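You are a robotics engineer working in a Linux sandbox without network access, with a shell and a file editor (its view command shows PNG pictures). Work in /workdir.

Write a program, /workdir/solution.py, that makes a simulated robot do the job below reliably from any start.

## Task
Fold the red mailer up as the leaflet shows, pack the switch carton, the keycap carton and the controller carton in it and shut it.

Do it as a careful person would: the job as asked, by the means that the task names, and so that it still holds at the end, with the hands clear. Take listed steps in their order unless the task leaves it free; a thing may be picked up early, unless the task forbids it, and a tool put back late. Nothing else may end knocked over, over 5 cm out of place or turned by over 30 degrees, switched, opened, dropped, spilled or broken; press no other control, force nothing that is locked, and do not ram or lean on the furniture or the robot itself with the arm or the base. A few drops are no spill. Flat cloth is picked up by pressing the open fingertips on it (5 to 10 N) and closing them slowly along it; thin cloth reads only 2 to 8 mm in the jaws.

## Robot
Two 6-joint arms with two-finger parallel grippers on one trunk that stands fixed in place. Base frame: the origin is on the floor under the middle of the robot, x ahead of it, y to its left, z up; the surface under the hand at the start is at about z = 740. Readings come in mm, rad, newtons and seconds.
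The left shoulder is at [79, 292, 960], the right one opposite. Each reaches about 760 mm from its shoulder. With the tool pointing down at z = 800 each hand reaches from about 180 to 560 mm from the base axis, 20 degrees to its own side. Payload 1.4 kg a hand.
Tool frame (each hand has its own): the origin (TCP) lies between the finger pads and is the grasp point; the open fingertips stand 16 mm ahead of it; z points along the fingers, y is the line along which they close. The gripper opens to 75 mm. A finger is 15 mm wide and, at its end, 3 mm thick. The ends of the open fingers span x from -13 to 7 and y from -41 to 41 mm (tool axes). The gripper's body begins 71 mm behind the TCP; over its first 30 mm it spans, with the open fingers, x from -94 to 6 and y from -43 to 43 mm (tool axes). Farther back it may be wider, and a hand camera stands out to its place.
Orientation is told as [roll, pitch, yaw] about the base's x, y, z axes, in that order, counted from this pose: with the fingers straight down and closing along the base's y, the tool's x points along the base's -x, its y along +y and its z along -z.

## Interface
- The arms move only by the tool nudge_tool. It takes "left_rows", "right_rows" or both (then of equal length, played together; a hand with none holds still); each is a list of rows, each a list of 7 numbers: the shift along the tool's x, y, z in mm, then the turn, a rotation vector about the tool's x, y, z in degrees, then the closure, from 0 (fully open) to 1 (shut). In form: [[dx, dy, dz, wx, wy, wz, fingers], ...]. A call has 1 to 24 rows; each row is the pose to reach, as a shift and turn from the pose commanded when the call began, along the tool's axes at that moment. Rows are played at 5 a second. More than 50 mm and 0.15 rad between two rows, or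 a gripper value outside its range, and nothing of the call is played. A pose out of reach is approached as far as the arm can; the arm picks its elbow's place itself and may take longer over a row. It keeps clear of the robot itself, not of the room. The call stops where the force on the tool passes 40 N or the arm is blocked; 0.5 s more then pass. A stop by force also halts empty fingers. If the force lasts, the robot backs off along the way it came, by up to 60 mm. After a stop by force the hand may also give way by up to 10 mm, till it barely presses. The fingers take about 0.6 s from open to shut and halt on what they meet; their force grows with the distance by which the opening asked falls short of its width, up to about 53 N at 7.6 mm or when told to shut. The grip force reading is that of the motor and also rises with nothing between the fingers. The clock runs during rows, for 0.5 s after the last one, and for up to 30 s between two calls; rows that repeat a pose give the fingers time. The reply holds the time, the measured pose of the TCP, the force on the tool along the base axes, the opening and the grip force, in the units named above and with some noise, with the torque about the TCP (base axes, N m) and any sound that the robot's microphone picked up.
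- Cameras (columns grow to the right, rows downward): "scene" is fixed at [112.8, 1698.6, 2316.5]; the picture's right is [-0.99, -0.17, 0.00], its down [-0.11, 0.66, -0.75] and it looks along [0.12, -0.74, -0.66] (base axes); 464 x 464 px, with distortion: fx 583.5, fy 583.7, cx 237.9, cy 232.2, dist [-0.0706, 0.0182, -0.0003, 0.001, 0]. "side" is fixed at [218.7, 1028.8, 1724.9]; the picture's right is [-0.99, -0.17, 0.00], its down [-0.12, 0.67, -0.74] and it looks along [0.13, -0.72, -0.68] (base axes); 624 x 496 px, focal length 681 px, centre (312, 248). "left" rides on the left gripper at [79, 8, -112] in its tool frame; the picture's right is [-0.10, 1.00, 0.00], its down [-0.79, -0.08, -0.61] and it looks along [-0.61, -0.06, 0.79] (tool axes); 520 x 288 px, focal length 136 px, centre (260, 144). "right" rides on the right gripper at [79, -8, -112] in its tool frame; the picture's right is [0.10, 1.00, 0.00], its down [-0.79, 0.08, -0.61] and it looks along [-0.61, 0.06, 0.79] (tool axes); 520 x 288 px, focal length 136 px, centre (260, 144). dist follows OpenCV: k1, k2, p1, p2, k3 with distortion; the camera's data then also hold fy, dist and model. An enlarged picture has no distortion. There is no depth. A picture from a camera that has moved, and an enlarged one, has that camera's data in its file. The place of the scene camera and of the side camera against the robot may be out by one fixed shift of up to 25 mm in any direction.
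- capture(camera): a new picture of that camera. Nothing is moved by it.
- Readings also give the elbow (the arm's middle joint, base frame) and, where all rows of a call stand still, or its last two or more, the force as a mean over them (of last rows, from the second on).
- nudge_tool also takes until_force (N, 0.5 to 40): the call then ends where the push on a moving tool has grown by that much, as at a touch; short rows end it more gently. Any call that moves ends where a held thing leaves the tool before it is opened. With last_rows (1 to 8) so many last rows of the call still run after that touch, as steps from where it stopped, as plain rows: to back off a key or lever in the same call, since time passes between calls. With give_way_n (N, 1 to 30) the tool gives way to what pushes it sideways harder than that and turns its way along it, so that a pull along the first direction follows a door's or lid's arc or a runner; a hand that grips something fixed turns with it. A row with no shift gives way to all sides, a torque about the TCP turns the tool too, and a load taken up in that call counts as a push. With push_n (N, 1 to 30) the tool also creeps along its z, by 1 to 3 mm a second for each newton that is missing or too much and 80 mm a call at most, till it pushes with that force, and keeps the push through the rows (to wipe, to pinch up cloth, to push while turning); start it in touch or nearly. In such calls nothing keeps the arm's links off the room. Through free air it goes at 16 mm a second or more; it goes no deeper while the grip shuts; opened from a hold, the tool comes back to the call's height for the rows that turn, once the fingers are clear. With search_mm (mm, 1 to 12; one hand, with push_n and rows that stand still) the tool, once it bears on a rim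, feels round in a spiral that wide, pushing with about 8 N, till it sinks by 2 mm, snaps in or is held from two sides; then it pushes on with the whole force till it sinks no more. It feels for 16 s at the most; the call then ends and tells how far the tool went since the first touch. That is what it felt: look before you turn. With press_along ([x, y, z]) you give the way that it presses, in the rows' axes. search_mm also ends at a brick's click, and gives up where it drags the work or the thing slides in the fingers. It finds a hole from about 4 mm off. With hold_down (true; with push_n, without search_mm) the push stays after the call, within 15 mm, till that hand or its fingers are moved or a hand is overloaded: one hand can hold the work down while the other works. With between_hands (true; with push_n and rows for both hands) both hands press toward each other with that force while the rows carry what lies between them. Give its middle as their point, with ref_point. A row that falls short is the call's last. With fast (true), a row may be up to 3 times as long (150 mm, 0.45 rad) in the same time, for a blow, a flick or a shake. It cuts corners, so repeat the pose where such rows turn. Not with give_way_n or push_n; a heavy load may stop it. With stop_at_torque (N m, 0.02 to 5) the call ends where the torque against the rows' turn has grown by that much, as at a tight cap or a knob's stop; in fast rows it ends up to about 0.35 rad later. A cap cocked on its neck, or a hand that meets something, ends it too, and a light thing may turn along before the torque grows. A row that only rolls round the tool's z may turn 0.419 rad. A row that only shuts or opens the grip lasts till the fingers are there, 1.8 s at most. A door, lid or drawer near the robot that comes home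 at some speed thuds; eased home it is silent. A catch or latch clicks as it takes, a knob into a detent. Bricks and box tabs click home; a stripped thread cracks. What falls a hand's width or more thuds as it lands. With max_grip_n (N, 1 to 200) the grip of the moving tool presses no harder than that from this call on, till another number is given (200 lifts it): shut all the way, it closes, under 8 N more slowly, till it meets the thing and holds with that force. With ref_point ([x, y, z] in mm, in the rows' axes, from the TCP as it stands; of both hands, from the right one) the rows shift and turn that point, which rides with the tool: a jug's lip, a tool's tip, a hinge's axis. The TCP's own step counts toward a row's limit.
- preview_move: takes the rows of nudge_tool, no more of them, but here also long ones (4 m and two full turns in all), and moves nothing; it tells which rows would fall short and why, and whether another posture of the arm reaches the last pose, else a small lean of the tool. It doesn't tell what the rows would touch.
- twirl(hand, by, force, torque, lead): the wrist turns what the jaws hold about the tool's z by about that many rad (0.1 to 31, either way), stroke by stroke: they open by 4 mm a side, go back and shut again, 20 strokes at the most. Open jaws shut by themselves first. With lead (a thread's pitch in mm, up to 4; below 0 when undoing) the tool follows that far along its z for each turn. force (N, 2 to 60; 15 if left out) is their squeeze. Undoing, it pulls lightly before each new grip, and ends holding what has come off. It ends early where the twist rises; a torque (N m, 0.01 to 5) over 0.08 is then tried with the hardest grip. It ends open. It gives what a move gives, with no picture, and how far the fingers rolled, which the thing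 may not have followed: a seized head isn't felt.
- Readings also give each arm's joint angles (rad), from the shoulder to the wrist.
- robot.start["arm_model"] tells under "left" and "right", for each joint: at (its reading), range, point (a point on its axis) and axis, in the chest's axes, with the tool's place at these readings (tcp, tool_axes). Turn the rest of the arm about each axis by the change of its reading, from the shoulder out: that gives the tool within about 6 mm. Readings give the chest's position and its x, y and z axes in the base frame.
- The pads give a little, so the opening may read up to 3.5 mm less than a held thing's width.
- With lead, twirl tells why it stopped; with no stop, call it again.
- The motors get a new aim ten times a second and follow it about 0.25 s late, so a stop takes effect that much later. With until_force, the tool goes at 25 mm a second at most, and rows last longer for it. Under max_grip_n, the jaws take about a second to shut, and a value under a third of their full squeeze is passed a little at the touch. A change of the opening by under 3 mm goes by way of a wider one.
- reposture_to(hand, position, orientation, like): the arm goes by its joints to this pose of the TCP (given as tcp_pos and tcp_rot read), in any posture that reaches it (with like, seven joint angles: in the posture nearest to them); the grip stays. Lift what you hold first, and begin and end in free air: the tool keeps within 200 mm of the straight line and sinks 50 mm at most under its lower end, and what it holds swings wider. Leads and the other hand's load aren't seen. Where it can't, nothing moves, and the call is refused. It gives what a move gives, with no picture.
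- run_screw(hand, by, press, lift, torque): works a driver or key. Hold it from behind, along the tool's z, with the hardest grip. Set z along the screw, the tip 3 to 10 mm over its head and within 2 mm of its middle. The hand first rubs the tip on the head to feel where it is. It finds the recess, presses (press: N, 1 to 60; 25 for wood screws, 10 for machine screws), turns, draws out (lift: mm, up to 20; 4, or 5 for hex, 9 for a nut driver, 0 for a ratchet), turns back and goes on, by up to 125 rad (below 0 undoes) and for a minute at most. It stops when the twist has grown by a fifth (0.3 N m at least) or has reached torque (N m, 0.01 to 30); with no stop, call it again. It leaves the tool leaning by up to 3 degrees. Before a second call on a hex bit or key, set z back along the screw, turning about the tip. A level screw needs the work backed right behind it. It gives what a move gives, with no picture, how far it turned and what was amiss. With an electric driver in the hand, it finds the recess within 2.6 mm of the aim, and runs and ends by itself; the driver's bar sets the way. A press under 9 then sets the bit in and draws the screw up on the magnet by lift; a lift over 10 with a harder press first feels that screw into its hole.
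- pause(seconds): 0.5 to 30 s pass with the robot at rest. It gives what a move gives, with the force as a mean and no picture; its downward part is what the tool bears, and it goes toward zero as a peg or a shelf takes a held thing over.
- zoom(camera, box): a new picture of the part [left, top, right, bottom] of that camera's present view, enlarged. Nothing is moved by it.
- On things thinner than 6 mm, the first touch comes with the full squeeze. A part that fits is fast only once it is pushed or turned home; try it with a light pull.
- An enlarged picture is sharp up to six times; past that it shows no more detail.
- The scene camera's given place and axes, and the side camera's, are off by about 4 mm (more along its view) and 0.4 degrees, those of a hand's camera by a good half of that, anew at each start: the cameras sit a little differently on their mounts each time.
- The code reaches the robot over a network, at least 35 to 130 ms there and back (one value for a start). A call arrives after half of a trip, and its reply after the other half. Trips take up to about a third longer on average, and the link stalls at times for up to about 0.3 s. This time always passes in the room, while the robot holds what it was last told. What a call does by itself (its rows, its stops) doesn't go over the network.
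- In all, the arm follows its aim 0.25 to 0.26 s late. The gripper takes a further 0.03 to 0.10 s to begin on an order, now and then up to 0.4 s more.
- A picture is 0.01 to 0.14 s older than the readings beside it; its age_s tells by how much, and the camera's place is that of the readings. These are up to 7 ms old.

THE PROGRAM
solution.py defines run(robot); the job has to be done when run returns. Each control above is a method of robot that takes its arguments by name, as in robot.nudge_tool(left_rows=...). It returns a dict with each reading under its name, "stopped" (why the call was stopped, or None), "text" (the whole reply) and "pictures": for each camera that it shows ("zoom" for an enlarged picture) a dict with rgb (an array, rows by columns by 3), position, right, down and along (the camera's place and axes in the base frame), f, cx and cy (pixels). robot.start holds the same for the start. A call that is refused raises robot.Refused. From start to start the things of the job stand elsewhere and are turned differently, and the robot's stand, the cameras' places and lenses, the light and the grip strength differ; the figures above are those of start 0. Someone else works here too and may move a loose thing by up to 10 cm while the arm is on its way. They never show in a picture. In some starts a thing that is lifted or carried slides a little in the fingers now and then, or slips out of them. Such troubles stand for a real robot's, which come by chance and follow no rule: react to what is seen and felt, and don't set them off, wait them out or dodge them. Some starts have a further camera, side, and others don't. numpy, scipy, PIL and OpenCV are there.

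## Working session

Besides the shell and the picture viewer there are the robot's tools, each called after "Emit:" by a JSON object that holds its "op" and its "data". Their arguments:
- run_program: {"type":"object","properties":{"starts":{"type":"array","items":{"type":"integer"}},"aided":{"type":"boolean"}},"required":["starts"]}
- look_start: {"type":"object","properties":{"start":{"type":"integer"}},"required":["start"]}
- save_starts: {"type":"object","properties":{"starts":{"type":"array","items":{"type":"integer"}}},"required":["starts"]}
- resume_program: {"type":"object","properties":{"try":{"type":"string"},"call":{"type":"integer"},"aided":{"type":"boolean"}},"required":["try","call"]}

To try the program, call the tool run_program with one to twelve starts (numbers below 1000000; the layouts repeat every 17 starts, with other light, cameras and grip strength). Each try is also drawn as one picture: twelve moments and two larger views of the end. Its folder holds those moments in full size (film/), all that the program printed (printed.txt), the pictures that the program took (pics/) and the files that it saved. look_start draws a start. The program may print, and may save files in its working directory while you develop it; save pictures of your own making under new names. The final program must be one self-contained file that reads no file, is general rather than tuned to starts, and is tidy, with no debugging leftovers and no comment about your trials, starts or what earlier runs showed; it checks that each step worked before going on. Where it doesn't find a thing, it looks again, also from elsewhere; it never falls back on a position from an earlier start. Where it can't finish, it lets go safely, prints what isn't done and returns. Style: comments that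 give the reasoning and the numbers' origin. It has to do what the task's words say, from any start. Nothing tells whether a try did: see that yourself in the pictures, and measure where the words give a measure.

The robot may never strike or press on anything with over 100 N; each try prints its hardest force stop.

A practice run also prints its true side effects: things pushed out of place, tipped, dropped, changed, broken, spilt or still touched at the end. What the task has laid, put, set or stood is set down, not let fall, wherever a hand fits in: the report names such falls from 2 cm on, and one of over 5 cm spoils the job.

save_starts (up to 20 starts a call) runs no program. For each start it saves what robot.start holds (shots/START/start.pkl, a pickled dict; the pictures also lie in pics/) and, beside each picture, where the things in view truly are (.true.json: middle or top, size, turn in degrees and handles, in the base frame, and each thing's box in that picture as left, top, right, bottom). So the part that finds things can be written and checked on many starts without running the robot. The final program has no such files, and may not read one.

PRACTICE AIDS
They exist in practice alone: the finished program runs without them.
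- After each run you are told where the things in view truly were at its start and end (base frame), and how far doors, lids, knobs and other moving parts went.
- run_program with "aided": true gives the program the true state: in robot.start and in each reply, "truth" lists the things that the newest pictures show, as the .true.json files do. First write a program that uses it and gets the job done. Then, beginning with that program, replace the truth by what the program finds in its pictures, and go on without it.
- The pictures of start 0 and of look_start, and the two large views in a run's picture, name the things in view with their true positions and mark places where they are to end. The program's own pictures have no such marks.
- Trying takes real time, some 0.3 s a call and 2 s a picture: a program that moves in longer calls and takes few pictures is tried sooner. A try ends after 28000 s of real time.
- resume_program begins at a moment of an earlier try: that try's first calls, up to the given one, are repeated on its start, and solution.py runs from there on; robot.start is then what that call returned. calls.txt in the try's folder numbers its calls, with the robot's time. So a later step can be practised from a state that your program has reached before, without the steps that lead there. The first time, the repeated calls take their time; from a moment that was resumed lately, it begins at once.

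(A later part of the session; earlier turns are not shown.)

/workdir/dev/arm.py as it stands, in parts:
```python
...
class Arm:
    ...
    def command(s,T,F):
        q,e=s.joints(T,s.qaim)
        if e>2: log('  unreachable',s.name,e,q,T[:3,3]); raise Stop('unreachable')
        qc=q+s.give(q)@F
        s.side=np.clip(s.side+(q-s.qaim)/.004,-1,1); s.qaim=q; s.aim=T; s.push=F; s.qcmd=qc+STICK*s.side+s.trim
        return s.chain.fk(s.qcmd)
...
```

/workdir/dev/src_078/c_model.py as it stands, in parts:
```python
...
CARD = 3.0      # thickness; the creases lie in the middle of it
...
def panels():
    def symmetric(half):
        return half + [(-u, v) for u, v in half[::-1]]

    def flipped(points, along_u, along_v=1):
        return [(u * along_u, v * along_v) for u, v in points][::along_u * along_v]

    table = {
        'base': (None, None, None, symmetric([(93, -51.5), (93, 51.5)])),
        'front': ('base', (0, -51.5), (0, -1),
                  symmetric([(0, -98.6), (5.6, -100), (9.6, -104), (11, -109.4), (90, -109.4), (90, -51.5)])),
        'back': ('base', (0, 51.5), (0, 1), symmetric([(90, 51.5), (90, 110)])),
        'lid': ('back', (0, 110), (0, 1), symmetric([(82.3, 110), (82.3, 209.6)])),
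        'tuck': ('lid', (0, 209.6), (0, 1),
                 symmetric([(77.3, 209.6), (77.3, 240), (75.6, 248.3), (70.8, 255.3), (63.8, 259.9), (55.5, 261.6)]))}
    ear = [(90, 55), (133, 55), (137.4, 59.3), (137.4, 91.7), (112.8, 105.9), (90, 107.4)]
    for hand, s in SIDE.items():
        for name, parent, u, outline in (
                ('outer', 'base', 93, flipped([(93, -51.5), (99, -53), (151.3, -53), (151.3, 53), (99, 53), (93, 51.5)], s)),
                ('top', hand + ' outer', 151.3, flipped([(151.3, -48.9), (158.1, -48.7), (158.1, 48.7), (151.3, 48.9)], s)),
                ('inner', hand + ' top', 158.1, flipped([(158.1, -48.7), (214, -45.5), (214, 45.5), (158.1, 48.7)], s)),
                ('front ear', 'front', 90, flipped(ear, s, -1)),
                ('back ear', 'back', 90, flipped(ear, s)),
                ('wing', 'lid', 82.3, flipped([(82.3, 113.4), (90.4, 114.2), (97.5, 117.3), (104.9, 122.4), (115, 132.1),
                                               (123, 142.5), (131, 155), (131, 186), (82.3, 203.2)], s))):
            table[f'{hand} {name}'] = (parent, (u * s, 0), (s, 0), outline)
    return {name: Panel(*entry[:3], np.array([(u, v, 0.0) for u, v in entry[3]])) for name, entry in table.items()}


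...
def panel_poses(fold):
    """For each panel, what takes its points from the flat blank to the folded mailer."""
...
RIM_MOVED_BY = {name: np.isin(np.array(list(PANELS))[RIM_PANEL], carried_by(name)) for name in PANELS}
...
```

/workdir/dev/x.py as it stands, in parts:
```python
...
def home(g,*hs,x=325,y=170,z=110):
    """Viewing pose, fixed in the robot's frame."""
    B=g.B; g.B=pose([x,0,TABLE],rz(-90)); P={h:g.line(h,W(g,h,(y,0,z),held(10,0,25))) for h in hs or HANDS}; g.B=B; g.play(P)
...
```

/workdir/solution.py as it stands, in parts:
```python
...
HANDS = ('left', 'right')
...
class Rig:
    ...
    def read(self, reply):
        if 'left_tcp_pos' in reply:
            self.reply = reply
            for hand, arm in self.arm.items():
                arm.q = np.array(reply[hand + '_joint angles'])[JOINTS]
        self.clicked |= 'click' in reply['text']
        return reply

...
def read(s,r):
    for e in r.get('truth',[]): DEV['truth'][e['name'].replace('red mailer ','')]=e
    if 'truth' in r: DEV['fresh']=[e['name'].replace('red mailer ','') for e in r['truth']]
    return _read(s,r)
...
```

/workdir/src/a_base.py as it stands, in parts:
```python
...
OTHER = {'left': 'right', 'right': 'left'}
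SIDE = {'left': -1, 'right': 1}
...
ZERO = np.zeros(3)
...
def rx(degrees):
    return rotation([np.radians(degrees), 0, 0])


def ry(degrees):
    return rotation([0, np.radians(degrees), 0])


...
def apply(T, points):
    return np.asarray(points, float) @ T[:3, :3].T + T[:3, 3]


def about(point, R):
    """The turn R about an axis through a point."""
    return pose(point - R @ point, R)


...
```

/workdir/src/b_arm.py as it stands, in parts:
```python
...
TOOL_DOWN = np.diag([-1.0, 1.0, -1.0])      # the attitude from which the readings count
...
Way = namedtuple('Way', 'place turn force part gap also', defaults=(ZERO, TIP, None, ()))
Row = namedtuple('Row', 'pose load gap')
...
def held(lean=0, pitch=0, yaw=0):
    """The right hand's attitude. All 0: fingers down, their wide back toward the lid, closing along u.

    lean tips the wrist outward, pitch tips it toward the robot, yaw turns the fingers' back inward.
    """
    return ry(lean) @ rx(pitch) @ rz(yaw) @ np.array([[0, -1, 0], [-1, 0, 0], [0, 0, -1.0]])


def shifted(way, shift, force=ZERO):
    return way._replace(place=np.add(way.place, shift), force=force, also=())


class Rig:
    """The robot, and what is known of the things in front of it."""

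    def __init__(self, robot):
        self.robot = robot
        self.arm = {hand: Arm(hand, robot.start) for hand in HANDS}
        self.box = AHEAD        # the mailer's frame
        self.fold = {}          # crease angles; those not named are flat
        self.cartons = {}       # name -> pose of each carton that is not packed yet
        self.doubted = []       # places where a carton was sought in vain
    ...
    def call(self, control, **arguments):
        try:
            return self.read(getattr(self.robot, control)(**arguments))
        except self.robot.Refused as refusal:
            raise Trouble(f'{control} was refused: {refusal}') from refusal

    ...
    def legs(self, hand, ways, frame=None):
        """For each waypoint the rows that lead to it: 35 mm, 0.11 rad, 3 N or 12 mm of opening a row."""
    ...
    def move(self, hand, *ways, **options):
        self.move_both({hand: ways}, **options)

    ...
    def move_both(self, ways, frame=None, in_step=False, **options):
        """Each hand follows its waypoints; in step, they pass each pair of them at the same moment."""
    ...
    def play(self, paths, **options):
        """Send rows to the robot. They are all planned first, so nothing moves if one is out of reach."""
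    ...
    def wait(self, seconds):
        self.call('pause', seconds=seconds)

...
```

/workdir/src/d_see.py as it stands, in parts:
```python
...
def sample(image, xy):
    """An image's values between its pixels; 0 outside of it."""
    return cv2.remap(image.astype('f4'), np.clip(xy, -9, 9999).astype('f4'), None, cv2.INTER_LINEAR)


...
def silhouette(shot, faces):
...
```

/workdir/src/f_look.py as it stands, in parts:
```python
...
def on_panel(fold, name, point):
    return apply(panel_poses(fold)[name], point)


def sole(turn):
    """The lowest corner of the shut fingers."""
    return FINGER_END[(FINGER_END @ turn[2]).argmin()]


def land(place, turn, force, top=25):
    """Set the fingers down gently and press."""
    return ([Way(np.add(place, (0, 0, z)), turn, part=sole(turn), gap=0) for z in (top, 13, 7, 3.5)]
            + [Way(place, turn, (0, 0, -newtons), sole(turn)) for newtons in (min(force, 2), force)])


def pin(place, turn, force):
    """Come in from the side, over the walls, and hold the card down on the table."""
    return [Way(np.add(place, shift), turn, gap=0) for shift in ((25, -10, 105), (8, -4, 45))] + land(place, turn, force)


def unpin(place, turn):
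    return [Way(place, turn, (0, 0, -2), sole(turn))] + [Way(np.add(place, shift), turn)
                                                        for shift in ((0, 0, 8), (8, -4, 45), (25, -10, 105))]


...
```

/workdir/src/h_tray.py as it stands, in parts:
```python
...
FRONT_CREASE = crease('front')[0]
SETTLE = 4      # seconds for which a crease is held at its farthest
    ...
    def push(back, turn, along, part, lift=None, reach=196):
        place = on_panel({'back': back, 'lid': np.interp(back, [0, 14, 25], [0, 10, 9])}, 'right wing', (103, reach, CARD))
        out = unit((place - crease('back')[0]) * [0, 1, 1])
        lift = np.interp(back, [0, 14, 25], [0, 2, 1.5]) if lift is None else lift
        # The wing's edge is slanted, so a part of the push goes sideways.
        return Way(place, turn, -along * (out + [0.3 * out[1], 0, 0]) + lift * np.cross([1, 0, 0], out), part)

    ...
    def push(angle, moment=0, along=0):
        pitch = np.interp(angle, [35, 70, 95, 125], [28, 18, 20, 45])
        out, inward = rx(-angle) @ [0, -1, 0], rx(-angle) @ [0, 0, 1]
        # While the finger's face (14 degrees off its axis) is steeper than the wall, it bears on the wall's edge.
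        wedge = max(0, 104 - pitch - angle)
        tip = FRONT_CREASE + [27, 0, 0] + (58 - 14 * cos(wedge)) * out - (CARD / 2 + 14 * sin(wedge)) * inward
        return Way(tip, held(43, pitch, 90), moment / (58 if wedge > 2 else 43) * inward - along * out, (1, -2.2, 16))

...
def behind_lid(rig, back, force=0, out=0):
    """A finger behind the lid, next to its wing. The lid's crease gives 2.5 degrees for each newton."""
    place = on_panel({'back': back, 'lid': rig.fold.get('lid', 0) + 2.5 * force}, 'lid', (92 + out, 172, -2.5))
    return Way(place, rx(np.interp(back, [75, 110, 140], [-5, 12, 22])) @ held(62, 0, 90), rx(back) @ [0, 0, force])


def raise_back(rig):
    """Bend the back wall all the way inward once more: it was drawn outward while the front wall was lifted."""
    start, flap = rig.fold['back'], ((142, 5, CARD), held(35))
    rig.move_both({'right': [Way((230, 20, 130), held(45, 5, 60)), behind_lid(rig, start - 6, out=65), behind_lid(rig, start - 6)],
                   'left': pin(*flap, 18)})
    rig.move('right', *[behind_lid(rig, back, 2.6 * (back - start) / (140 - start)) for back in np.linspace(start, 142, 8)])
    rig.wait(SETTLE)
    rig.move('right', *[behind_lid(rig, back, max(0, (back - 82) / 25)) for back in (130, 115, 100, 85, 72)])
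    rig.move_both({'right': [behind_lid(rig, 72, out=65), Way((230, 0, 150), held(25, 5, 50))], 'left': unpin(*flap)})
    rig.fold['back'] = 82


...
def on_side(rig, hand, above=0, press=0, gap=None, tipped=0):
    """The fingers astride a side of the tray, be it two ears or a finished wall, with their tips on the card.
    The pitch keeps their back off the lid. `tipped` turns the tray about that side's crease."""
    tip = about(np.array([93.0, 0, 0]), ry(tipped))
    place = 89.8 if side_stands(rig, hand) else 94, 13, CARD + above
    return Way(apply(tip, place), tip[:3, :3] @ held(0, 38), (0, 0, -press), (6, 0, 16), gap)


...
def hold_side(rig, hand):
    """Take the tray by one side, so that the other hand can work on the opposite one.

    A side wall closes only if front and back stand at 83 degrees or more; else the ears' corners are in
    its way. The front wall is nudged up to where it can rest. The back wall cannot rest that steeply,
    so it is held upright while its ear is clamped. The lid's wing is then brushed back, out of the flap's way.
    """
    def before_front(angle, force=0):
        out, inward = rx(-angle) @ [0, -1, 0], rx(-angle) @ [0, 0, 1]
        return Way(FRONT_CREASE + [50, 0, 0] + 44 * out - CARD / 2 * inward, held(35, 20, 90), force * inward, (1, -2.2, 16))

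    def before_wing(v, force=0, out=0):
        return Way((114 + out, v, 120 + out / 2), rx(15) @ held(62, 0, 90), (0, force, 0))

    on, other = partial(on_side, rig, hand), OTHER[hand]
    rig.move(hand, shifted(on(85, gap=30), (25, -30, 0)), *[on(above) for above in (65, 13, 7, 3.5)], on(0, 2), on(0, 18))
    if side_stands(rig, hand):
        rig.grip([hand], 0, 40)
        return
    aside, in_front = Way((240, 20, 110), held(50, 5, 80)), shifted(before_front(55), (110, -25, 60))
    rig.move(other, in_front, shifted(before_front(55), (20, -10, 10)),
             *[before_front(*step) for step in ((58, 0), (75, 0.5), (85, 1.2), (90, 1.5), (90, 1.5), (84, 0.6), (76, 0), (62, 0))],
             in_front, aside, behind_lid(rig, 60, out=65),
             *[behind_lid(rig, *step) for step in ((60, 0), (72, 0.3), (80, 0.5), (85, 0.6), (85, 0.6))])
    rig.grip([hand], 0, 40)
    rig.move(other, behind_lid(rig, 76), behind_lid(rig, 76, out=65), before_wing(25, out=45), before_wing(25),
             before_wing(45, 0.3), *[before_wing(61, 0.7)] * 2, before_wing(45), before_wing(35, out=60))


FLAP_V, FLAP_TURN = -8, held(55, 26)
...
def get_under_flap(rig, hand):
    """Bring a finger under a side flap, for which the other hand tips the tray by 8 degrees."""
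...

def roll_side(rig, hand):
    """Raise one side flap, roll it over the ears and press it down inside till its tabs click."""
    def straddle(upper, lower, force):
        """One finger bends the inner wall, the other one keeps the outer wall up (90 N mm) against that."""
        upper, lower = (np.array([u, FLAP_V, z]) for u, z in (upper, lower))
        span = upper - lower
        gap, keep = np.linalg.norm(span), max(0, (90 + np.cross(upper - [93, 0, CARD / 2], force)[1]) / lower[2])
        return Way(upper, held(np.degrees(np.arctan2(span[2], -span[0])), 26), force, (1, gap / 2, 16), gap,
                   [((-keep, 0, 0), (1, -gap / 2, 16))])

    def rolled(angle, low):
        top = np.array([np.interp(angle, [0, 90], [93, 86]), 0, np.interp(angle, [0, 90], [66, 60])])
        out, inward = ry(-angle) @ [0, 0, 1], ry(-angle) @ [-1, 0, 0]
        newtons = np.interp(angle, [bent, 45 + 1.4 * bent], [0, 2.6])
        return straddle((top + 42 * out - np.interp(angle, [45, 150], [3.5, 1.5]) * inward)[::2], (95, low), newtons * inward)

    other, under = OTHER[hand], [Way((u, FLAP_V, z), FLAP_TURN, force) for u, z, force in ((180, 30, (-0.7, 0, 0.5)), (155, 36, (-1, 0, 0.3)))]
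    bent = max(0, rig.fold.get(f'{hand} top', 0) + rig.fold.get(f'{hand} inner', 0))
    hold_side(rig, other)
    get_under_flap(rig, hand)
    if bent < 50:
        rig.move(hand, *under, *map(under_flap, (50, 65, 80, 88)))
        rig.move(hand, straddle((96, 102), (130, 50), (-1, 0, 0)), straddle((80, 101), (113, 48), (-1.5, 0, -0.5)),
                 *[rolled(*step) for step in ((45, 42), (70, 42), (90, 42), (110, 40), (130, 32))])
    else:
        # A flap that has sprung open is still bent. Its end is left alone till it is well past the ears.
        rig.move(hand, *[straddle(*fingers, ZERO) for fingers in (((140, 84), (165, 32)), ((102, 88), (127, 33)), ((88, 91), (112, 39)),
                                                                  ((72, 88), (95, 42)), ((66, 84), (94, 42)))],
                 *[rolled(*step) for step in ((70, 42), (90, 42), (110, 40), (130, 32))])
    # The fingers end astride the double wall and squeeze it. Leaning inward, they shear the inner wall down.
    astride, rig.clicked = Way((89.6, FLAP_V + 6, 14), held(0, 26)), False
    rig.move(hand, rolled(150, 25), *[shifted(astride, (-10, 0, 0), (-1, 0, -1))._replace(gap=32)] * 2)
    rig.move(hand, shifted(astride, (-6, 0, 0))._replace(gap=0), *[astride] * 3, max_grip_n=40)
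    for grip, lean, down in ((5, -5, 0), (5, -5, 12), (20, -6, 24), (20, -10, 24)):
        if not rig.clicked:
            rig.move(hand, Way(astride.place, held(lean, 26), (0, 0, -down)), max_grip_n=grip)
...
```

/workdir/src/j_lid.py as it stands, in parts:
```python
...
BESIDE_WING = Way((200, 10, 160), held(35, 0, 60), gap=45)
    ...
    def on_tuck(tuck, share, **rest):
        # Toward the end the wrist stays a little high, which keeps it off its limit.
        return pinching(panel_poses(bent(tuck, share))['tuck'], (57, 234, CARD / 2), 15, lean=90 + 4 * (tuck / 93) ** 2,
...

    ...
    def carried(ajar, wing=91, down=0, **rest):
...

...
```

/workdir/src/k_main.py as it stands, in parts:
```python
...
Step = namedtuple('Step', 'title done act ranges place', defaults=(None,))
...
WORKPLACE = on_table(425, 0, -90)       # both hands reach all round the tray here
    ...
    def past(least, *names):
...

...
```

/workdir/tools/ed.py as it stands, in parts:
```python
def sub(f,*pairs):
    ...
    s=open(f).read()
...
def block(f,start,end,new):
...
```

```bash
cd /workdir; awk 'length>120{print FILENAME":"FNR": "length" "$0}' src/*.py | cut -c1-190; cat tools/ed.py; cat tools/hooks.py | head -60
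```

```text
src/b_arm.py:214: 122             legs = {hand: [[leg[-(-(i + 1) * len(leg) // n) - 1] for i in range(n)] for leg, n in zip(legs[hand], counts)]
src/b_arm.py:227: 121         self.play({hand: [Row(self.arm[hand].aim, self.arm[hand].load, gap)] * rows for hand in hands}, max_grip_n=force)
src/b_arm.py:264: 125         self.call('reposture_to', hand=hand, position=command[:3, 3].tolist(), like=list(self.reply[hand + '_joint angles']),
src/c_model.py:28: 125                 ('outer', 'base', 93, flipped([(93, -51.5), (99, -53), (151.3, -53), (151.3, 53), (99, 53), (93, 51.5)], s)),
src/c_model.py:29: 124                 ('top', hand + ' outer', 151.3, flipped([(151.3, -48.9), (158.1, -48.7), (158.1, 48.7), (151.3, 48.9)], s)),
src/c_model.py:33: 121                 ('wing', 'lid', 82.3, flipped([(82.3, 113.4), (90.4, 114.2), (97.5, 117.3), (104.9, 122.4), (115, 132.1),
src/d_see.py:103: 125     inside = sample(silhouette(shot, faces), xy[:, None] + np.array([-4, -2, 2, 3.5, 5, 7])[:, None] * normal[:, None]) > 0.5
src/d_see.py:134: 126     spread = np.r_[box_doubt[0], box_doubt, np.radians(list(doubt.values())), np.tile(np.repeat(camera_doubt, 3), len(shots))]
src/d_see.py:147: 122                 J[:, 3 + j] = (np.cross(T[:3, :3] @ axis, X - apply(T, point)) * per_mm).sum(1) * RIM_MOVED_BY[name][used]
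src/f_look.py:104: 121     return [Way(np.add(place, shift), turn, gap=0) for shift in ((25, -10, 105), (8, -4, 45))] + land(place, turn, force)
src/g_cartons.py:8: 121 SURVEY_VIEWS = Way((380, 270, 170), held(), gap=0), Way((350, 480, 150), held(0, 15)), Way((240, 400, 170), held(10, 15))
src/g_cartons.py:42: 125     patches = cv2.morphologyEx(np.atleast_2d(votes > 0).astype('u1'), cv2.MORPH_CLOSE, np.ones((int(8 / mm) | 1,) * 2, 'u1'))
src/h_tray.py:25: 123         place = on_panel({'back': back, 'lid': np.interp(back, [0, 14, 25], [0, 10, 9])}, 'right wing', (103, reach, CARD))
src/h_tray.py:48: 122                  *[push(back, steep, 0, shank, 0, reach) for back, reach in ((80, 196), (65, 199), (50, 204), (27, 212))])
src/h_tray.py:70: 121         panel = about(FRONT_CREASE, rx(tipped)) @ panel_poses({'back': back, 'lid': lid, 'right wing': 17})['right wing']
src/h_tray.py:101: 121     rig.move_both({'right': [shifted(push(start), shift) for shift in [(50, -20, 80)] * 10 + [(8, -16, 14), (0, -9, 0)]],
src/h_tray.py:108: 136     rig.move_both({'right': [push(130, 200), push(115, 130), push(100, 60), push(85), push(72), Way((72, -100, 110), held(30, 15, 90))],
src/h_tray.py:122: 131     rig.move_both({'right': [Way((230, 20, 130), held(45, 5, 60)), behind_lid(rig, start - 6, out=65), behind_lid(rig, start - 6)],
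src/h_tray.py:124: 124     rig.move('right', *[behind_lid(rig, back, 2.6 * (back - start) / (140 - start)) for back in np.linspace(start, 142, 8)])
src/h_tray.py:142: 125             rig.move_both({hand: [Way((185, 40 * end, 90), turn), Way((160, 70 * end, 35), turn), push(end, -18, radius=38)],
src/h_tray.py:147: 130             rig.move(hand, push(end, 125, 1.4), push(end, 105, 0.6), push(end, 85), push(end, 60), Way((150, 25 * end, 30), turn))
src/h_tray.py:168: 127         return on_side(rig, hand, 6 + above, gap=gap) if hand == 'left' else Way((89.8, -30, 32 + above), held(0, 17), gap=gap)
src/h_tray.py:190: 125         return Way(FRONT_CREASE + [50, 0, 0] + 44 * out - CARD / 2 * inward, held(35, 20, 90), force * inward, (1, -2.2, 16))
src/h_tray.py:196: 122     rig.move(hand, shifted(on(85, gap=30), (25, -30, 0)), *[on(above) for above in (65, 13, 7, 3.5)], on(0, 2), on(0, 18))
src/h_tray.py:202: 131              *[before_front(*step) for step in ((58, 0), (75, 0.5), (85, 1.2), (90, 1.5), (90, 1.5), (84, 0.6), (76, 0), (62, 0))],
src/h_tray.py:245: 126         return straddle((top + 42 * out - np.interp(angle, [45, 150], [3.5, 1.5]) * inward)[::2], (95, low), newtons * inward)
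src/h_tray.py:247: 143     other, under = OTHER[hand], [Way((u, FLAP_V, z), FLAP_TURN, force) for u, z, force in ((180, 30, (-0.7, 0, 0.5)), (155, 36, (-1, 0, 0.3)))]
src/h_tray.py:257: 136         rig.move(hand, *[straddle(*fingers, ZERO) for fingers in (((140, 84), (165, 32)), ((102, 88), (127, 33)), ((88, 91), (112, 39)),
src/h_tray.py:270: 138     rig.move(hand, Way((125, -50, 100), held(10, 20, 30), gap=0), *land(*top, 20), Way(*top, (0, 0, -20), sole(top[1])), *unpin(*top)[:2],
src/h_tray.py:275: 122                      (('outer', 90), ('top', 81), ('inner', 99), ('front ear', 90), ('back ear', 90))}, front=84, back=86)
src/j_lid.py:31: 129     rig.move_both({'right': [Way((200, 20, 190), held(40, 0, 60), gap=45), *[on_tuck(start, 0, out=out) for out in (75, 35, 0)]],
src/j_lid.py:44: 123     return Way(on_panel({'back': 90, 'lid': 90 - ajar}, 'lid', (5, 178.6, 0)) + [0, 0, above], rx(pitch) @ held(40, 0, 90),
src/j_lid.py:67: 122     rig.move_both({hand: [BESIDE_WING, *[carried(start, wings[hand], out=out) for out in (55, 25, 0)]] for hand in HANDS})
src/j_lid.py:74: 122     # The wings now turn in the pinch, against its friction. What is left of the way is made up for at 0.8 N a millimetre.
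src/j_lid.py:95: 121     return Way((far + near) / 2 + [0, 0, above], turn, -tuck_force * rx(tuck - ajar)[:, 2] - lid_force * rx(-ajar)[:, 2],
src/j_lid.py:113: 146     rig.move('left', *[on_lid(*step) for step in ((21, 4, 0, 20, 48), (19, 4, 0, 5, 60), (10, 5, 0, 3, 60), (0, 6, 0, 0, 60), (-2, 7, 0, 0, 60))])
src/k_main.py:48: 121     yield Step('lift the front wall', past(14, 'front'), partial(start_front, rig), {**lid, 'front': (0, 40)}, WORKPLACE)
src/k_main.py:49: 124     yield Step('raise the front wall', past(77, 'front'), partial(raise_front, rig), {**walls, 'front': (0, 96)}, WORKPLACE)
def sub(f,*pairs):
    f='/workdir/src/'+f if not f.startswith('/') else f
    s=open(f).read()
    for a,b in zip(pairs[::2],pairs[1::2]):
        assert s.count(a)==1,(f,a,s.count(a)); s=s.replace(a,b)
    open(f,'w').write(s)
def block(f,start,end,new):
    f='/workdir/src/'+f if not f.startswith('/') else f
    s=open(f).read(); i=s.index(start); j=s.index(end,i) if end else len(s)
    open(f,'w').write(s[:i]+new+s[j:])


# ======================================================================== development hooks
import base64, pickle, traceback, time, functools
DEV = dict(calls=0, truth={}, fresh=[], record=True, depth=0)
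def log(*a):
    with open('log.txt','a') as f: print(*[np.round(x,1).tolist() if isinstance(x,np.ndarray) else (round(float(x),2) if isinstance(x,float) else x) for x in a],file=f)
def rec(**k):
    with open('rec.pkl','ab') as f: pickle.dump(k,f)
LONG={'front wall':'front','back wall':'back','tuck flap':'tuck'}
for _w in HANDS:
    for _a,_b in(('outer wall','outer'),('wall top','top'),('inner wall','inner'),('front ear','front ear'),('back ear','back ear'),('lid wing','wing')): LONG[_w+' '+_a]=_w+' '+_b
def short(n): return n if ' ' not in n else ''.join(w[0] for w in n.split())
def true_fold(): return {LONG.get(k,k):e['now'] for k,e in DEV['truth'].items() if 'now' in e}
def angles(fresh=True):
    m=DEV['truth'].get('red mailer')
    if m is None: return ''
    return ' '.join('%s=%.0f'%(short(LONG.get(k,k)),e['now']) for k,e in sorted(DEV['truth'].items()) if 'now' in e and abs(e['now'])>.5 and (k in DEV['fresh'] or not fresh))+' | %d %d y%d t%s'%(*m['centre'][:2],m['yaw'],m.get('tilt'))
_read=Rig.read
def read(s,r):
    for e in r.get('truth',[]): DEV['truth'][e['name'].replace('red mailer ','')]=e
    if 'truth' in r: DEV['fresh']=[e['name'].replace('red mailer ','') for e in r['truth']]
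    return _read(s,r)
Rig.read=read
_call=Rig.call
def call(s,control,**k):
    DEV['calls']+=1; r=_call(s,control,**k)
    if control not in('capture','zoom'):
        DEV['moved']=DEV['calls']
        extra=[l for l in r['text'].split('\n') if l and not l.startswith(('left_','right_','chest','t:','stops so far')) and 'joints allow' not in l]
        if r['stopped'] or extra: log('  !! call',DEV['calls'],r['stopped'],extra)
        if control=='nudge_tool': rec(kind='move',call=DEV['calls'],r={k:v for k,v in r.items() if k not in('pictures','text')},true={h:a.true_pose() for h,a in s.arm.items()},box=s.box)
    else: DEV['pic']=r['pictures'][k['camera'] if control=='capture' else 'zoom']
    return r
Rig.call=call
_shot=Rig.shot
def shot(s,hand,box=None):
    o=_shot(s,hand,box)
    if DEV['record']: rec(kind='shot',call=DEV['calls'],hand=hand,pic=dict(DEV['pic']),camera=o.camera,q=s.arm[hand].q,box=s.box,fold=dict(s.fold),truth=dict(DEV['truth']),fresh=DEV['fresh'],tag=DEV.get('tag'),cartons=dict(s.cartons))
    return o
Rig.shot=shot
def save(rig,name):
    st={k:v for k,v in rig.__dict__.items() if k not in('robot','reply','shots')}
    st['arm']={h:{k:(v.__dict__ if k=='chain' else v) for k,v in a.__dict__.items()} for h,a in rig.arm.items()}
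    pickle.dump((st,{k:DEV[k] for k in('calls','truth','fixed','step') if k in DEV}),open('st_%s.pkl'%name,'wb')); log('   = st',name,'call',DEV.get('moved'))
def restore(robot):
    L=[pickle.loads(base64.b64decode(s)) for s in STATE.split()]
    st,d=min(L,key=lambda s:sum(np.abs(s[0]['arm'][h]['q']-np.array(robot.start[h+'_joint angles'])[JOINTS]).sum() for h in HANDS)) if len(L)>1 else L[0]; DEV.update(d)
    for h,d in st['arm'].items():
        a=Arm.__new__(Arm); a.__dict__.update(d); a.chain=Chain.__new__(Chain); a.chain.__dict__.update(d['chain']); st['arm'][h]=a
    rig=Rig.__new__(Rig); rig.__dict__.update(st); rig.robot=robot; rig.shots=[]; DEV['calls']-=DEV.get('back',2); rig.__dict__.setdefault('doubted',[]); rig.__dict__.setdefault('packed',set(SIZES)-set(rig.cartons)); rig.read(robot.start); return rig
_init=Rig.__init__
def init(s,robot):
    DEV['fixed']={c:{**p,'rgb':np.zeros(p['rgb'].shape[:2]+(0,))} for c,p in robot.start['pictures'].items() if c not in HANDS}; _init(s,robot)
Rig.__init__=init
def peek(rig,p=(0,0,40),half=170):
    cam='side' if 'side' in DEV['fixed'] else 'scene'; pic=DEV['fixed'][cam]; X=apply(inv(camera_pose(pic))@rig.box,p)
    x,y=X[:2]/X[2]*pic['f']+[pic['cx'],pic['cy']]; w=half/X[2]*pic['f']; H,W=pic['rgb'].shape[:2]
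    rig.call('zoom',camera=cam,box=[float(b) for b in(max(0,x-w),max(0,y-w),min(W,x+w),min(H,y+w))])
def loc(rig,h): return apply(inv(rig.box),rig.arm[h].tip())*[SIDE[h],1,1]
```

```bash
cd /workdir; cp -r src dev/src_093; cd tools; cat > e_tmp.py <<'EOF'
from ed import *
sub('b_arm.py',
"""            legs = {hand: [[leg[-(-(i + 1) * len(leg) // n) - 1] for i in range(n)] for leg, n in zip(legs[hand], counts)]
                    for hand in legs}
""","""            legs = {hand: [stretched(leg, count) for leg, count in zip(legs[hand], counts)] for hand in legs}
""",
"""class Rig:
""","""def stretched(rows, count):
    \"\"\"The same rows, some of them repeated, so that there are `count` of them.\"\"\"
    return [rows[((i + 1) * len(rows) - 1) // count] for i in range(count)]


class Rig:
""",
"""        self.play({hand: [Row(self.arm[hand].aim, self.arm[hand].load, gap)] * rows for hand in hands}, max_grip_n=force)
""","""        paths = {hand: [Row(self.arm[hand].aim, self.arm[hand].load, gap)] * rows for hand in hands}
        self.play(paths, max_grip_n=force)
""",
"""        self.call('reposture_to', hand=hand, position=command[:3, 3].tolist(), like=list(self.reply[hand + '_joint angles']),
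                  orientation=Rotation.from_matrix(command[:3, :3] @ TOOL_DOWN).as_euler('xyz').tolist())
""","""        self.call('reposture_to', hand=hand, position=command[:3, 3].tolist(),
                  orientation=Rotation.from_matrix(command[:3, :3] @ TOOL_DOWN).as_euler('xyz').tolist(),
                  like=list(self.reply[hand + '_joint angles']))
""")
block('c_model.py',"    ear = [(90, 55)","    return {name: Panel","""    outer = [(93, -51.5), (99, -53), (151.3, -53), (151.3, 53), (99, 53), (93, 51.5)]
    top = [(151.3, -48.9), (158.1, -48.7), (158.1, 48.7), (151.3, 48.9)]
    inner = [(158.1, -48.7), (214, -45.5), (214, 45.5), (158.1, 48.7)]
    ear = [(90, 55), (133, 55), (137.4, 59.3), (137.4, 91.7), (112.8, 105.9), (90, 107.4)]
    wing = [(82.3, 113.4), (90.4, 114.2), (97.5, 117.3), (104.9, 122.4), (115, 132.1), (123, 142.5), (131, 155),
            (131, 186), (82.3, 203.2)]
    for hand, s in SIDE.items():
        for name, parent, u, outline in (('outer', 'base', 93, flipped(outer, s)),
                                         ('top', hand + ' outer', 151.3, flipped(top, s)),
                                         ('inner', hand + ' top', 158.1, flipped(inner, s)),
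                                         ('front ear', 'front', 90, flipped(ear, s, -1)),
                                         ('back ear', 'back', 90, flipped(ear, s)),
                                         ('wing', 'lid', 82.3, flipped(wing, s))):
            table[f'{hand} {name}'] = (parent, (u * s, 0), (s, 0), outline)
""")
sub('d_see.py',
"""    inside = sample(silhouette(shot, faces), xy[:, None] + np.array([-4, -2, 2, 3.5, 5, 7])[:, None] * normal[:, None]) > 0.5
""","""    # Only such points count as have the model on one side of them and nothing of it on the other.
    across = xy[:, None] + np.array([-4, -2, 2, 3.5, 5, 7])[:, None] * normal[:, None]
    inside = sample(silhouette(shot, faces), across) > 0.5
""",
"""    spread = np.r_[box_doubt[0], box_doubt, np.radians(list(doubt.values())), np.tile(np.repeat(camera_doubt, 3), len(shots))]
""","""    spread = np.r_[box_doubt[0], box_doubt, np.radians(list(doubt.values())),
                   np.tile(np.repeat(camera_doubt, 3), len(shots))]
""",
"""                J[:, 3 + j] = (np.cross(T[:3, :3] @ axis, X - apply(T, point)) * per_mm).sum(1) * RIM_MOVED_BY[name][used]
""","""                swept = np.cross(T[:3, :3] @ axis, X - apply(T, point))
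                J[:, 3 + j] = (swept * per_mm).sum(1) * RIM_MOVED_BY[name][used]
""")
sub('f_look.py',
"""    return [Way(np.add(place, shift), turn, gap=0) for shift in ((25, -10, 105), (8, -4, 45))] + land(place, turn, force)
""","""    over = [Way(np.add(place, shift), turn, gap=0) for shift in ((25, -10, 105), (8, -4, 45))]
    return over + land(place, turn, force)
""",
"""    return [Way(place, turn, (0, 0, -2), sole(turn))] + [Way(np.add(place, shift), turn)
                                                        for shift in ((0, 0, 8), (8, -4, 45), (25, -10, 105))]
""","""    away = [Way(np.add(place, shift), turn) for shift in ((0, 0, 8), (8, -4, 45), (25, -10, 105))]
    return [Way(place, turn, (0, 0, -2), sole(turn)), *away]
""")
sub('g_cartons.py',
"""SURVEY_VIEWS = Way((380, 270, 170), held(), gap=0), Way((350, 480, 150), held(0, 15)), Way((240, 400, 170), held(10, 15))
""","""SURVEY_VIEWS = (Way((380, 270, 170), held(), gap=0), Way((350, 480, 150), held(0, 15)),
                Way((240, 400, 170), held(10, 15)))
""",
"""    patches = cv2.morphologyEx(np.atleast_2d(votes > 0).astype('u1'), cv2.MORPH_CLOSE, np.ones((int(8 / mm) | 1,) * 2, 'u1'))
    patches = cv2.morphologyEx(patches, cv2.MORPH_OPEN, np.ones((int(5 / mm) | 1,) * 2, 'u1'))
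""","""    patches = np.atleast_2d(votes > 0).astype('u1')
    for operation, span in ((cv2.MORPH_CLOSE, 8), (cv2.MORPH_OPEN, 5)):     # bridge the print, then drop specks
        patches = cv2.morphologyEx(patches, operation, np.ones((int(span / mm) | 1,) * 2, 'u1'))
""")
sub('h_tray.py',
"""        place = on_panel({'back': back, 'lid': np.interp(back, [0, 14, 25], [0, 10, 9])}, 'right wing', (103, reach, CARD))
""","""        fold = {'back': back, 'lid': np.interp(back, [0, 14, 25], [0, 10, 9])}
        place = on_panel(fold, 'right wing', (103, reach, CARD))
""",
"""                 *[push(back, steep, 0, shank, 0, reach) for back, reach in ((80, 196), (65, 199), (50, 204), (27, 212))])
""","""                 *[push(back, steep, 0, shank, 0, reach)
                   for back, reach in ((80, 196), (65, 199), (50, 204), (27, 212))])
""",
"""        panel = about(FRONT_CREASE, rx(tipped)) @ panel_poses({'back': back, 'lid': lid, 'right wing': 17})['right wing']
""","""        wing = panel_poses({'back': back, 'lid': lid, 'right wing': 17})['right wing']
        panel = about(FRONT_CREASE, rx(tipped)) @ wing
""",
"""    rig.move_both({'right': [shifted(push(start), shift) for shift in [(50, -20, 80)] * 10 + [(8, -16, 14), (0, -9, 0)]],
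                   'left': pin(*base, 21)})
""","""    # The right hand waits aside for ten rows, till the left one is down.
    shifts = [(50, -20, 80)] * 10 + [(8, -16, 14), (0, -9, 0)]
    rig.move_both({'right': [shifted(push(start), shift) for shift in shifts], 'left': pin(*base, 21)})
""",
"""    rig.move_both({'right': [push(130, 200), push(115, 130), push(100, 60), push(85), push(72), Way((72, -100, 110), held(30, 15, 90))],
""","""    rig.move_both({'right': [push(130, 200), push(115, 130), push(100, 60), push(85), push(72),
                             Way((72, -100, 110), held(30, 15, 90))],
""",
"""    start, flap = rig.fold['back'], ((142, 5, CARD), held(35))
    rig.move_both({'right': [Way((230, 20, 130), held(45, 5, 60)), behind_lid(rig, start - 6, out=65), behind_lid(rig, start - 6)],
                   'left': pin(*flap, 18)})
    rig.move('right', *[behind_lid(rig, back, 2.6 * (back - start) / (140 - start)) for back in np.linspace(start, 142, 8)])
    rig.wait(SETTLE)
    rig.move('right', *[behind_lid(rig, back, max(0, (back - 82) / 25)) for back in (130, 115, 100, 85, 72)])
    rig.move_both({'right': [behind_lid(rig, 72, out=65), Way((230, 0, 150), held(25, 5, 50))], 'left': unpin(*flap)})
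""","""    start, flap, push = rig.fold['back'], ((142, 5, CARD), held(35)), partial(behind_lid, rig)
    rig.move_both({'right': [Way((230, 20, 130), held(45, 5, 60)), push(start - 6, out=65), push(start - 6)],
                   'left': pin(*flap, 18)})
    rig.move('right', *[push(back, 2.6 * (back - start) / (140 - start)) for back in np.linspace(start, 142, 8)])
    rig.wait(SETTLE)
    rig.move('right', *[push(back, max(0, (back - 82) / 25)) for back in (130, 115, 100, 85, 72)])
    rig.move_both({'right': [push(72, out=65), Way((230, 0, 150), held(25, 5, 50))], 'left': unpin(*flap)})
""",
"""            rig.move_both({hand: [Way((185, 40 * end, 90), turn), Way((160, 70 * end, 35), turn), push(end, -18, radius=38)],
                           OTHER[hand]: holding})
""","""            outside = [Way((185, 40 * end, 90), turn), Way((160, 70 * end, 35), turn), push(end, -18, radius=38)]
            rig.move_both({hand: outside, OTHER[hand]: holding})
""",
"""            rig.move(hand, push(end, 125, 1.4), push(end, 105, 0.6), push(end, 85), push(end, 60), Way((150, 25 * end, 30), turn))
""","""            rig.move(hand, push(end, 125, 1.4), push(end, 105, 0.6), push(end, 85), push(end, 60),
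                     Way((150, 25 * end, 30), turn))
""",
"""        return on_side(rig, hand, 6 + above, gap=gap) if hand == 'left' else Way((89.8, -30, 32 + above), held(0, 17), gap=gap)
""","""        if hand == 'left':
            return on_side(rig, hand, 6 + above, gap=gap)
        return Way((89.8, -30, 32 + above), held(0, 17), gap=gap)
""",
"""        return Way(FRONT_CREASE + [50, 0, 0] + 44 * out - CARD / 2 * inward, held(35, 20, 90), force * inward, (1, -2.2, 16))
""","""        place = FRONT_CREASE + [50, 0, 0] + 44 * out - CARD / 2 * inward
        return Way(place, held(35, 20, 90), force * inward, (1, -2.2, 16))
""",
"""    rig.move(hand, shifted(on(85, gap=30), (25, -30, 0)), *[on(above) for above in (65, 13, 7, 3.5)], on(0, 2), on(0, 18))
""","""    rig.move(hand, shifted(on(85, gap=30), (25, -30, 0)), *map(on, (65, 13, 7, 3.5)), on(0, 2), on(0, 18))
""",
"""    rig.move(other, in_front, shifted(before_front(55), (20, -10, 10)),
             *[before_front(*step) for step in ((58, 0), (75, 0.5), (85, 1.2), (90, 1.5), (90, 1.5), (84, 0.6), (76, 0), (62, 0))],
             in_front, aside, behind_lid(rig, 60, out=65),
""","""    nudge = (58, 0), (75, 0.5), (85, 1.2), (90, 1.5), (90, 1.5), (84, 0.6), (76, 0), (62, 0)
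    rig.move(other, in_front, shifted(before_front(55), (20, -10, 10)), *[before_front(*step) for step in nudge],
             in_front, aside, behind_lid(rig, 60, out=65),
""")
block('h_tray.py',"def roll_side(rig, hand):",None,'''def straddle(upper, lower, force):
    """Open fingers on a side flap, each at its (u, z). The upper one bends the inner wall with `force`,
    the lower one keeps the outer wall up against that and against its crease's 90 N mm."""
    upper, lower = (np.array([u, FLAP_V, z]) for u, z in (upper, lower))
    span = upper - lower
    gap, keep = np.linalg.norm(span), max(0, (90 + np.cross(upper - [93, 0, CARD / 2], force)[1]) / lower[2])
    return Way(upper, held(np.degrees(np.arctan2(span[2], -span[0])), 26), force, (1, gap / 2, 16), gap,
               [((-keep, 0, 0), (1, -gap / 2, 16))])


def roll_flap(rig, hand):
    """Raise a side flap and bend its end over the ears, till it points down into the tray."""
    bent = max(0, rig.fold.get(f'{hand} top', 0) + rig.fold.get(f'{hand} inner', 0))

    def rolled(angle, low):
        top = np.array([np.interp(angle, [0, 90], [93, 86]), 0, np.interp(angle, [0, 90], [66, 60])])
        out, inward = ry(-angle) @ [0, 0, 1], ry(-angle) @ [-1, 0, 0]
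        upper = top + 42 * out - np.interp(angle, [45, 150], [3.5, 1.5]) * inward
        return straddle(upper[::2], (95, low), np.interp(angle, [bent, 45 + 1.4 * bent], [0, 2.6]) * inward)

    if bent < 50:
        rig.move(hand, Way((180, FLAP_V, 30), FLAP_TURN, (-0.7, 0, 0.5)), Way((155, FLAP_V, 36), FLAP_TURN, (-1, 0, 0.3)),
                 *map(under_flap, (50, 65, 80, 88)))
        begin = [straddle((96, 102), (130, 50), (-1, 0, 0)), straddle((80, 101), (113, 48), (-1.5, 0, -0.5)),
                 rolled(45, 42)]
    else:
        # A flap that has sprung open is still bent. Its end is left alone till it is well past the ears.
        begin = [straddle(upper, lower, ZERO) for upper, lower in zip(((140, 84), (102, 88), (88, 91), (72, 88), (66, 84)),
                                                                      ((165, 32), (127, 33), (112, 39), (95, 42), (94, 42)))]
    rig.move(hand, *begin, *[rolled(*step) for step in ((70, 42), (90, 42), (110, 40), (130, 32))])
    return rolled(150, 25)

''')
EOF
grep -n "def roll_side" -A45 ../dev/src_093/h_tray.py | tail -32 | head -5; echo skip
```

```text
245-        return straddle((top + 42 * out - np.interp(angle, [45, 150], [3.5, 1.5]) * inward)[::2], (95, low), newtons * inward)
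246-
247-    other, under = OTHER[hand], [Way((u, FLAP_V, z), FLAP_TURN, force) for u, z, force in ((180, 30, (-0.7, 0, 0.5)), (155, 36, (-1, 0, 0.3)))]
248-    bent = max(0, rig.fold.get(f'{hand} top', 0) + rig.fold.get(f'{hand} inner', 0))
249-    hold_side(rig, other)
skip
```

```bash
cd /workdir/tools; python3 - <<'EOF'
s=open('e_tmp.py').read()
i=s.index("block('h_tray.py',\"def roll_side")
s=s[:i]+r"""
sub('h_tray.py','''FLAP_V, FLAP_TURN = -8, held(55, 26)
''','''# The side flaps are worked a little before their middle, where the fingers' back stays off the lid.
FLAP_V, FLAP_TURN = -8, held(55, 26)
ASTRIDE = Way((89.6, FLAP_V + 6, 14), held(0, 26))      # the fingers on both faces of a double wall
''')
block('h_tray.py',"def roll_side(rig, hand):",None,'''def straddle(upper, lower, force=ZERO):
    \"\"\"Open fingers on a side flap, each at its (u, z). The upper one bends the inner wall with `force`,
    the lower one keeps the outer wall up against that and against its crease's 90 N mm.\"\"\"
    upper, lower = (np.array([u, FLAP_V, z]) for u, z in (upper, lower))
    span = upper - lower
    gap, keep = np.linalg.norm(span), max(0, (90 + np.cross(upper - [93, 0, CARD / 2], force)[1]) / lower[2])
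    return Way(upper, held(np.degrees(np.arctan2(span[2], -span[0])), 26), force, (1, gap / 2, 16), gap,
               [((-keep, 0, 0), (1, -gap / 2, 16))])


def roll_flap(rig, hand):
    \"\"\"Raise a side flap and bend its end over the ears, till the fingers stand astride the double wall.\"\"\"
    bent = max(0, rig.fold.get(f'{hand} top', 0) + rig.fold.get(f'{hand} inner', 0))

    def rolled(angle, low):
        top = np.array([np.interp(angle, [0, 90], [93, 86]), 0, np.interp(angle, [0, 90], [66, 60])])
        out, inward = ry(-angle) @ [0, 0, 1], ry(-angle) @ [-1, 0, 0]
        upper = top + 42 * out - np.interp(angle, [45, 150], [3.5, 1.5]) * inward
        return straddle(upper[::2], (95, low), np.interp(angle, [bent, 45 + 1.4 * bent], [0, 2.6]) * inward)

    if bent < 50:
        rig.move(hand, Way((180, FLAP_V, 30), FLAP_TURN, (-0.7, 0, 0.5)),
                 Way((155, FLAP_V, 36), FLAP_TURN, (-1, 0, 0.3)), *map(under_flap, (50, 65, 80, 88)))
        begin = [straddle((96, 102), (130, 50), (-1, 0, 0)), straddle((80, 101), (113, 48), (-1.5, 0, -0.5)),
                 rolled(45, 42)]
    else:
        # A flap that has sprung open is still bent. Its end is left alone till it is well past the ears.
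        begin = map(straddle, ((140, 84), (102, 88), (88, 91), (72, 88), (66, 84)),
                    ((165, 32), (127, 33), (112, 39), (95, 42), (94, 42)))
    rig.move(hand, *begin, rolled(70, 42), rolled(90, 42), rolled(110, 40), rolled(130, 32))
    rig.clicked = False
    rig.move(hand, rolled(150, 25), *[shifted(ASTRIDE, (-10, 0, 0), (-1, 0, -1))._replace(gap=32)] * 2)


def seat_wall(rig, hand):
    \"\"\"Squeeze the double wall. Leaning inward, the fingers then shear the inner wall down till its tabs click.\"\"\"
    rig.move(hand, shifted(ASTRIDE, (-6, 0, 0))._replace(gap=0), *[ASTRIDE] * 3, max_grip_n=40)
    for grip, lean, down in ((5, -5, 0), (5, -5, 12), (20, -6, 24), (20, -10, 24)):
        if not rig.clicked:
            rig.move(hand, Way(ASTRIDE.place, held(lean, 26), (0, 0, -down)), max_grip_n=grip)
    rig.move(hand, ASTRIDE, ASTRIDE._replace(gap=26), shifted(ASTRIDE, (0, -28, 66)))
    # The tabs take before they are quite home. The fingers' flat end, laid across the wall's top, does the rest.
    top = (92, -15, 62), held(4, 0, 90)
    pressing = land(*top, 20)
    rig.move(hand, Way((125, -50, 100), held(10, 20, 30), gap=0), *pressing, pressing[-1], *unpin(*top)[:2],
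             Way((140, -40, 110), held(10, 15, 45)))


def roll_side(rig, hand):
    \"\"\"Make one side wall, while the other hand holds the tray by the opposite side.\"\"\"
    other = OTHER[hand]
    hold_side(rig, other)
    get_under_flap(rig, hand)
    roll_flap(rig, hand)
    seat_wall(rig, hand)
    rig.move(other, on_side(rig, other, 0, 2), on_side(rig, other, 2, gap=26), on_side(rig, other, 65),
             shifted(on_side(rig, other, 85), (25, -30, 0)), max_grip_n=200)
    finished = {'outer': 90, 'top': 81, 'inner': 99, 'front ear': 90, 'back ear': 90}
    rig.fold.update({f'{hand} {name}': angle for name, angle in finished.items()}, front=84, back=86)


''')
sub('j_lid.py',
'''    rig.move_both({'right': [Way((200, 20, 190), held(40, 0, 60), gap=45), *[on_tuck(start, 0, out=out) for out in (75, 35, 0)]],
''','''    rig.move_both({'right': [BESIDE_TUCK, *[on_tuck(start, 0, out=out) for out in (75, 35, 0)]],
''',
'''BESIDE_WING = Way((200, 10, 160), held(35, 0, 60), gap=45)
''','''BESIDE_WING = Way((200, 10, 160), held(35, 0, 60), gap=45)
BESIDE_TUCK = Way((200, 20, 190), held(40, 0, 60), gap=45)
''',
'''    return Way(on_panel({'back': 90, 'lid': 90 - ajar}, 'lid', (5, 178.6, 0)) + [0, 0, above], rx(pitch) @ held(40, 0, 90),
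               rx(-ajar) @ [0, 0, -force], (4, -gap / 2, 16), gap)
''','''    place = on_panel({'back': 90, 'lid': 90 - ajar}, 'lid', (5, 178.6, 0)) + [0, 0, above]
    return Way(place, rx(pitch) @ held(40, 0, 90), rx(-ajar) @ [0, 0, -force], (4, -gap / 2, 16), gap)
''',
'''def on_lid(ajar, force, above=0, pitch=0, gap=0):
    \"\"\"The far finger on the lid.\"\"\"''','''def on_lid(ajar, force, above=0, pitch=0, gap=60):
    \"\"\"The farther one of the open fingers on the lid.\"\"\"''',
'''    rig.move_both({hand: [BESIDE_WING, *[carried(start, wings[hand], out=out) for out in (55, 25, 0)]] for hand in HANDS})
''','''    rig.move_both({hand: [BESIDE_WING, *[carried(start, wing, out=out) for out in (55, 25, 0)]]
                   for hand, wing in wings.items()})
''',
'''    # The wings now turn in the pinch, against its friction. What is left of the way is made up for at 0.8 N a millimetre.
''','''    # The wings now turn in the pinch, against its friction. What is left of the way is made up for
    # by the arms' stiffness, 0.8 N a millimetre.
''',
'''    return Way((far + near) / 2 + [0, 0, above], turn, -tuck_force * rx(tuck - ajar)[:, 2] - lid_force * rx(-ajar)[:, 2],
               (4, 0, 16), np.linalg.norm(span))
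''','''    force = -tuck_force * rx(tuck - ajar)[:, 2] - lid_force * rx(-ajar)[:, 2]
    return Way((far + near) / 2 + [0, 0, above], turn, force, (4, 0, 16), np.linalg.norm(span))
''',
'''    rig.move('left', *[on_lid(*step) for step in ((21, 4, 0, 20, 48), (19, 4, 0, 5, 60), (10, 5, 0, 3, 60), (0, 6, 0, 0, 60), (-2, 7, 0, 0, 60))])
''','''    rig.move('left', on_lid(21, 4, pitch=20, gap=48), on_lid(19, 4, pitch=5), on_lid(10, 5, pitch=3), on_lid(0, 6),
             on_lid(-2, 7))
''',
'''on_lid(0, 0, above, 0, 60) for''','''on_lid(0, 0, above) for''')
sub('k_main.py',
'''    yield Step('lift the front wall', past(14, 'front'), partial(start_front, rig), {**lid, 'front': (0, 40)}, WORKPLACE)
    yield Step('raise the front wall', past(77, 'front'), partial(raise_front, rig), {**walls, 'front': (0, 96)}, WORKPLACE)
''','''    yield Step('lift the front wall', past(14, 'front'), partial(start_front, rig),
               {**lid, 'front': (0, 40)}, WORKPLACE)
    yield Step('raise the front wall', past(77, 'front'), partial(raise_front, rig),
               {**walls, 'front': (0, 96)}, WORKPLACE)
''')
"""
open('e_tmp.py','w').write(s)
EOF
python3 e_tmp.py; cd ..; awk 'length>120{print FILENAME":"FNR": "length" "$0}' src/*.py | cut -c1-190; tools/mk.sh; grep -n "^def \|^class " solution.py | wc -l; cat tools/trace.py | head -60; tail -c 200 src/h_tray.py | cat -A | tail -4;  tail -c 100 src/i_pack.py | cat -A | tail -4
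```

```text
108
def true_box():
    m=DEV['truth'].get('red mailer'); return None if m is None else on_table(*m['centre'][:2],m['yaw'])
def box_err(rig):
    B=true_box(); return '' if B is None else 'err %.0f %.0f %.1f'%(*(rig.box-B)[:2,3],wrapped(yaw_of(rig.box)-yaw_of(B)))
_solve=solve_errors
def solve_errors(rig,views):
    o=_solve(rig,views)
    if o[2].max()>4: log('  solve',len(views),o[2])
    return o
_centre=centre_camera
def centre_camera(rig,hand):
    o=_centre(rig,hand)
    if not o: log('  centre failed',hand)
    return o
_blank=view_blank
def view_blank(rig,hand):
    o=_blank(rig,hand)
    if o is None: log('  no blank',hand,DEV['calls'])
    return o
_fit=fit_mailer
def fit_mailer(*a):
    o=_fit(*a); DEV.setdefault('wrong',[]).append(round(float(o[0]),3)); return o
def looked(rig,r,ranges):
    T=true_fold(); w=DEV.pop('wrong',None); fresh={LONG.get(k,k) for k in DEV['fresh']}
    s=' '.join('%s=%.0f%s'%(short(k),rig.fold.get(k,0),'/%.0f%s'%(T[k],'' if k in fresh else '?') if k in T else '') for k in PANELS if k in ranges and (abs(rig.fold.get(k,0))>3 or abs(T.get(k,0))>3) or abs(rig.fold.get(k,0)-T.get(k,rig.fold.get(k,0)))>7)
    return '%s @%.0f %.0f %.0f %s | %s'%(w,*rig.box[:2,3],yaw_of(rig.box),box_err(rig),s)
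def carton_err(rig,name):
    e=DEV['truth'].get(name+' carton')
    if e is None or name not in rig.cartons: return ''
    c=rig.cartons[name]; return '%s %.0f %.0f (%.0f %.0f %.0f)'%(name[0],*c[:2,3],*(c[:2,3]-e['centre'][:2]),(yaw_of(c)+90-e['yaw']+90)%180-90)
def packed_at(rig,name):
    e=DEV['truth'].get(name+' carton'); B=true_box()
    return '' if e is None else '%s uvz %s yaw %.0f tilt %s'%(name,apply(inv(B),e['centre']).round(),wrapped(2*(e['yaw']-yaw_of(B)-90))/2,e.get('tilt'))
traced('calibrate',lambda rig,r:box_err(rig))
traced('look',looked)
traced('survey',lambda rig,r,names:' '.join(carton_err(rig,n) for n in names))
traced('pick',lambda rig,r,name,*a:'p%d w%.1f %s'%(r.pitch,rig.width(r.hand),carton_err(rig,name)))
for _n in('park','shift_mailer','slide_nearer','lift_back','start_front','raise_front','raise_back','fold_ears','fold_tuck','lead_wings_in','shut_lid','withdraw','put_back','pack'): traced(_n)
traced('roll_side',lambda rig,r,h:'click' if rig.clicked else '')
_in_tray=in_tray
def in_tray(rig,name):
    o=_in_tray(rig,name)
    if o or name not in rig.cartons: log('  in_tray',o,packed_at(rig,name))
    return o
_carry=carry_out
def carry_out(rig,step,*a):
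    c=DEV['calls']; _carry(rig,step,*a)
    if not a:
        DEV['step']=DEV.get('step',0)+1
        if DEV['calls']>c: save(rig,str(DEV['step']))
        if DEV['step']==DEV.get('until'): raise SystemError('until')
def go_on(rig,first):
    DEV['step']=first; _list=list(plan(rig))
    for step in _list[first:]: carry_out(rig,step)
    finished = {'outer': 90, 'top': 81, 'inner': 99, 'front ear': 90, 'back ear': 90}$
    rig.fold.update({f'{hand} {name}': angle for name, angle in finished.items()}, front=84, back=86)$
$
$
pe('u1'), cv2.MORPH_OPEN, np.ones((5, 5), 'u1'))$
    return 4 * seen.sum() > 0.3 * width * length$
$
$
```

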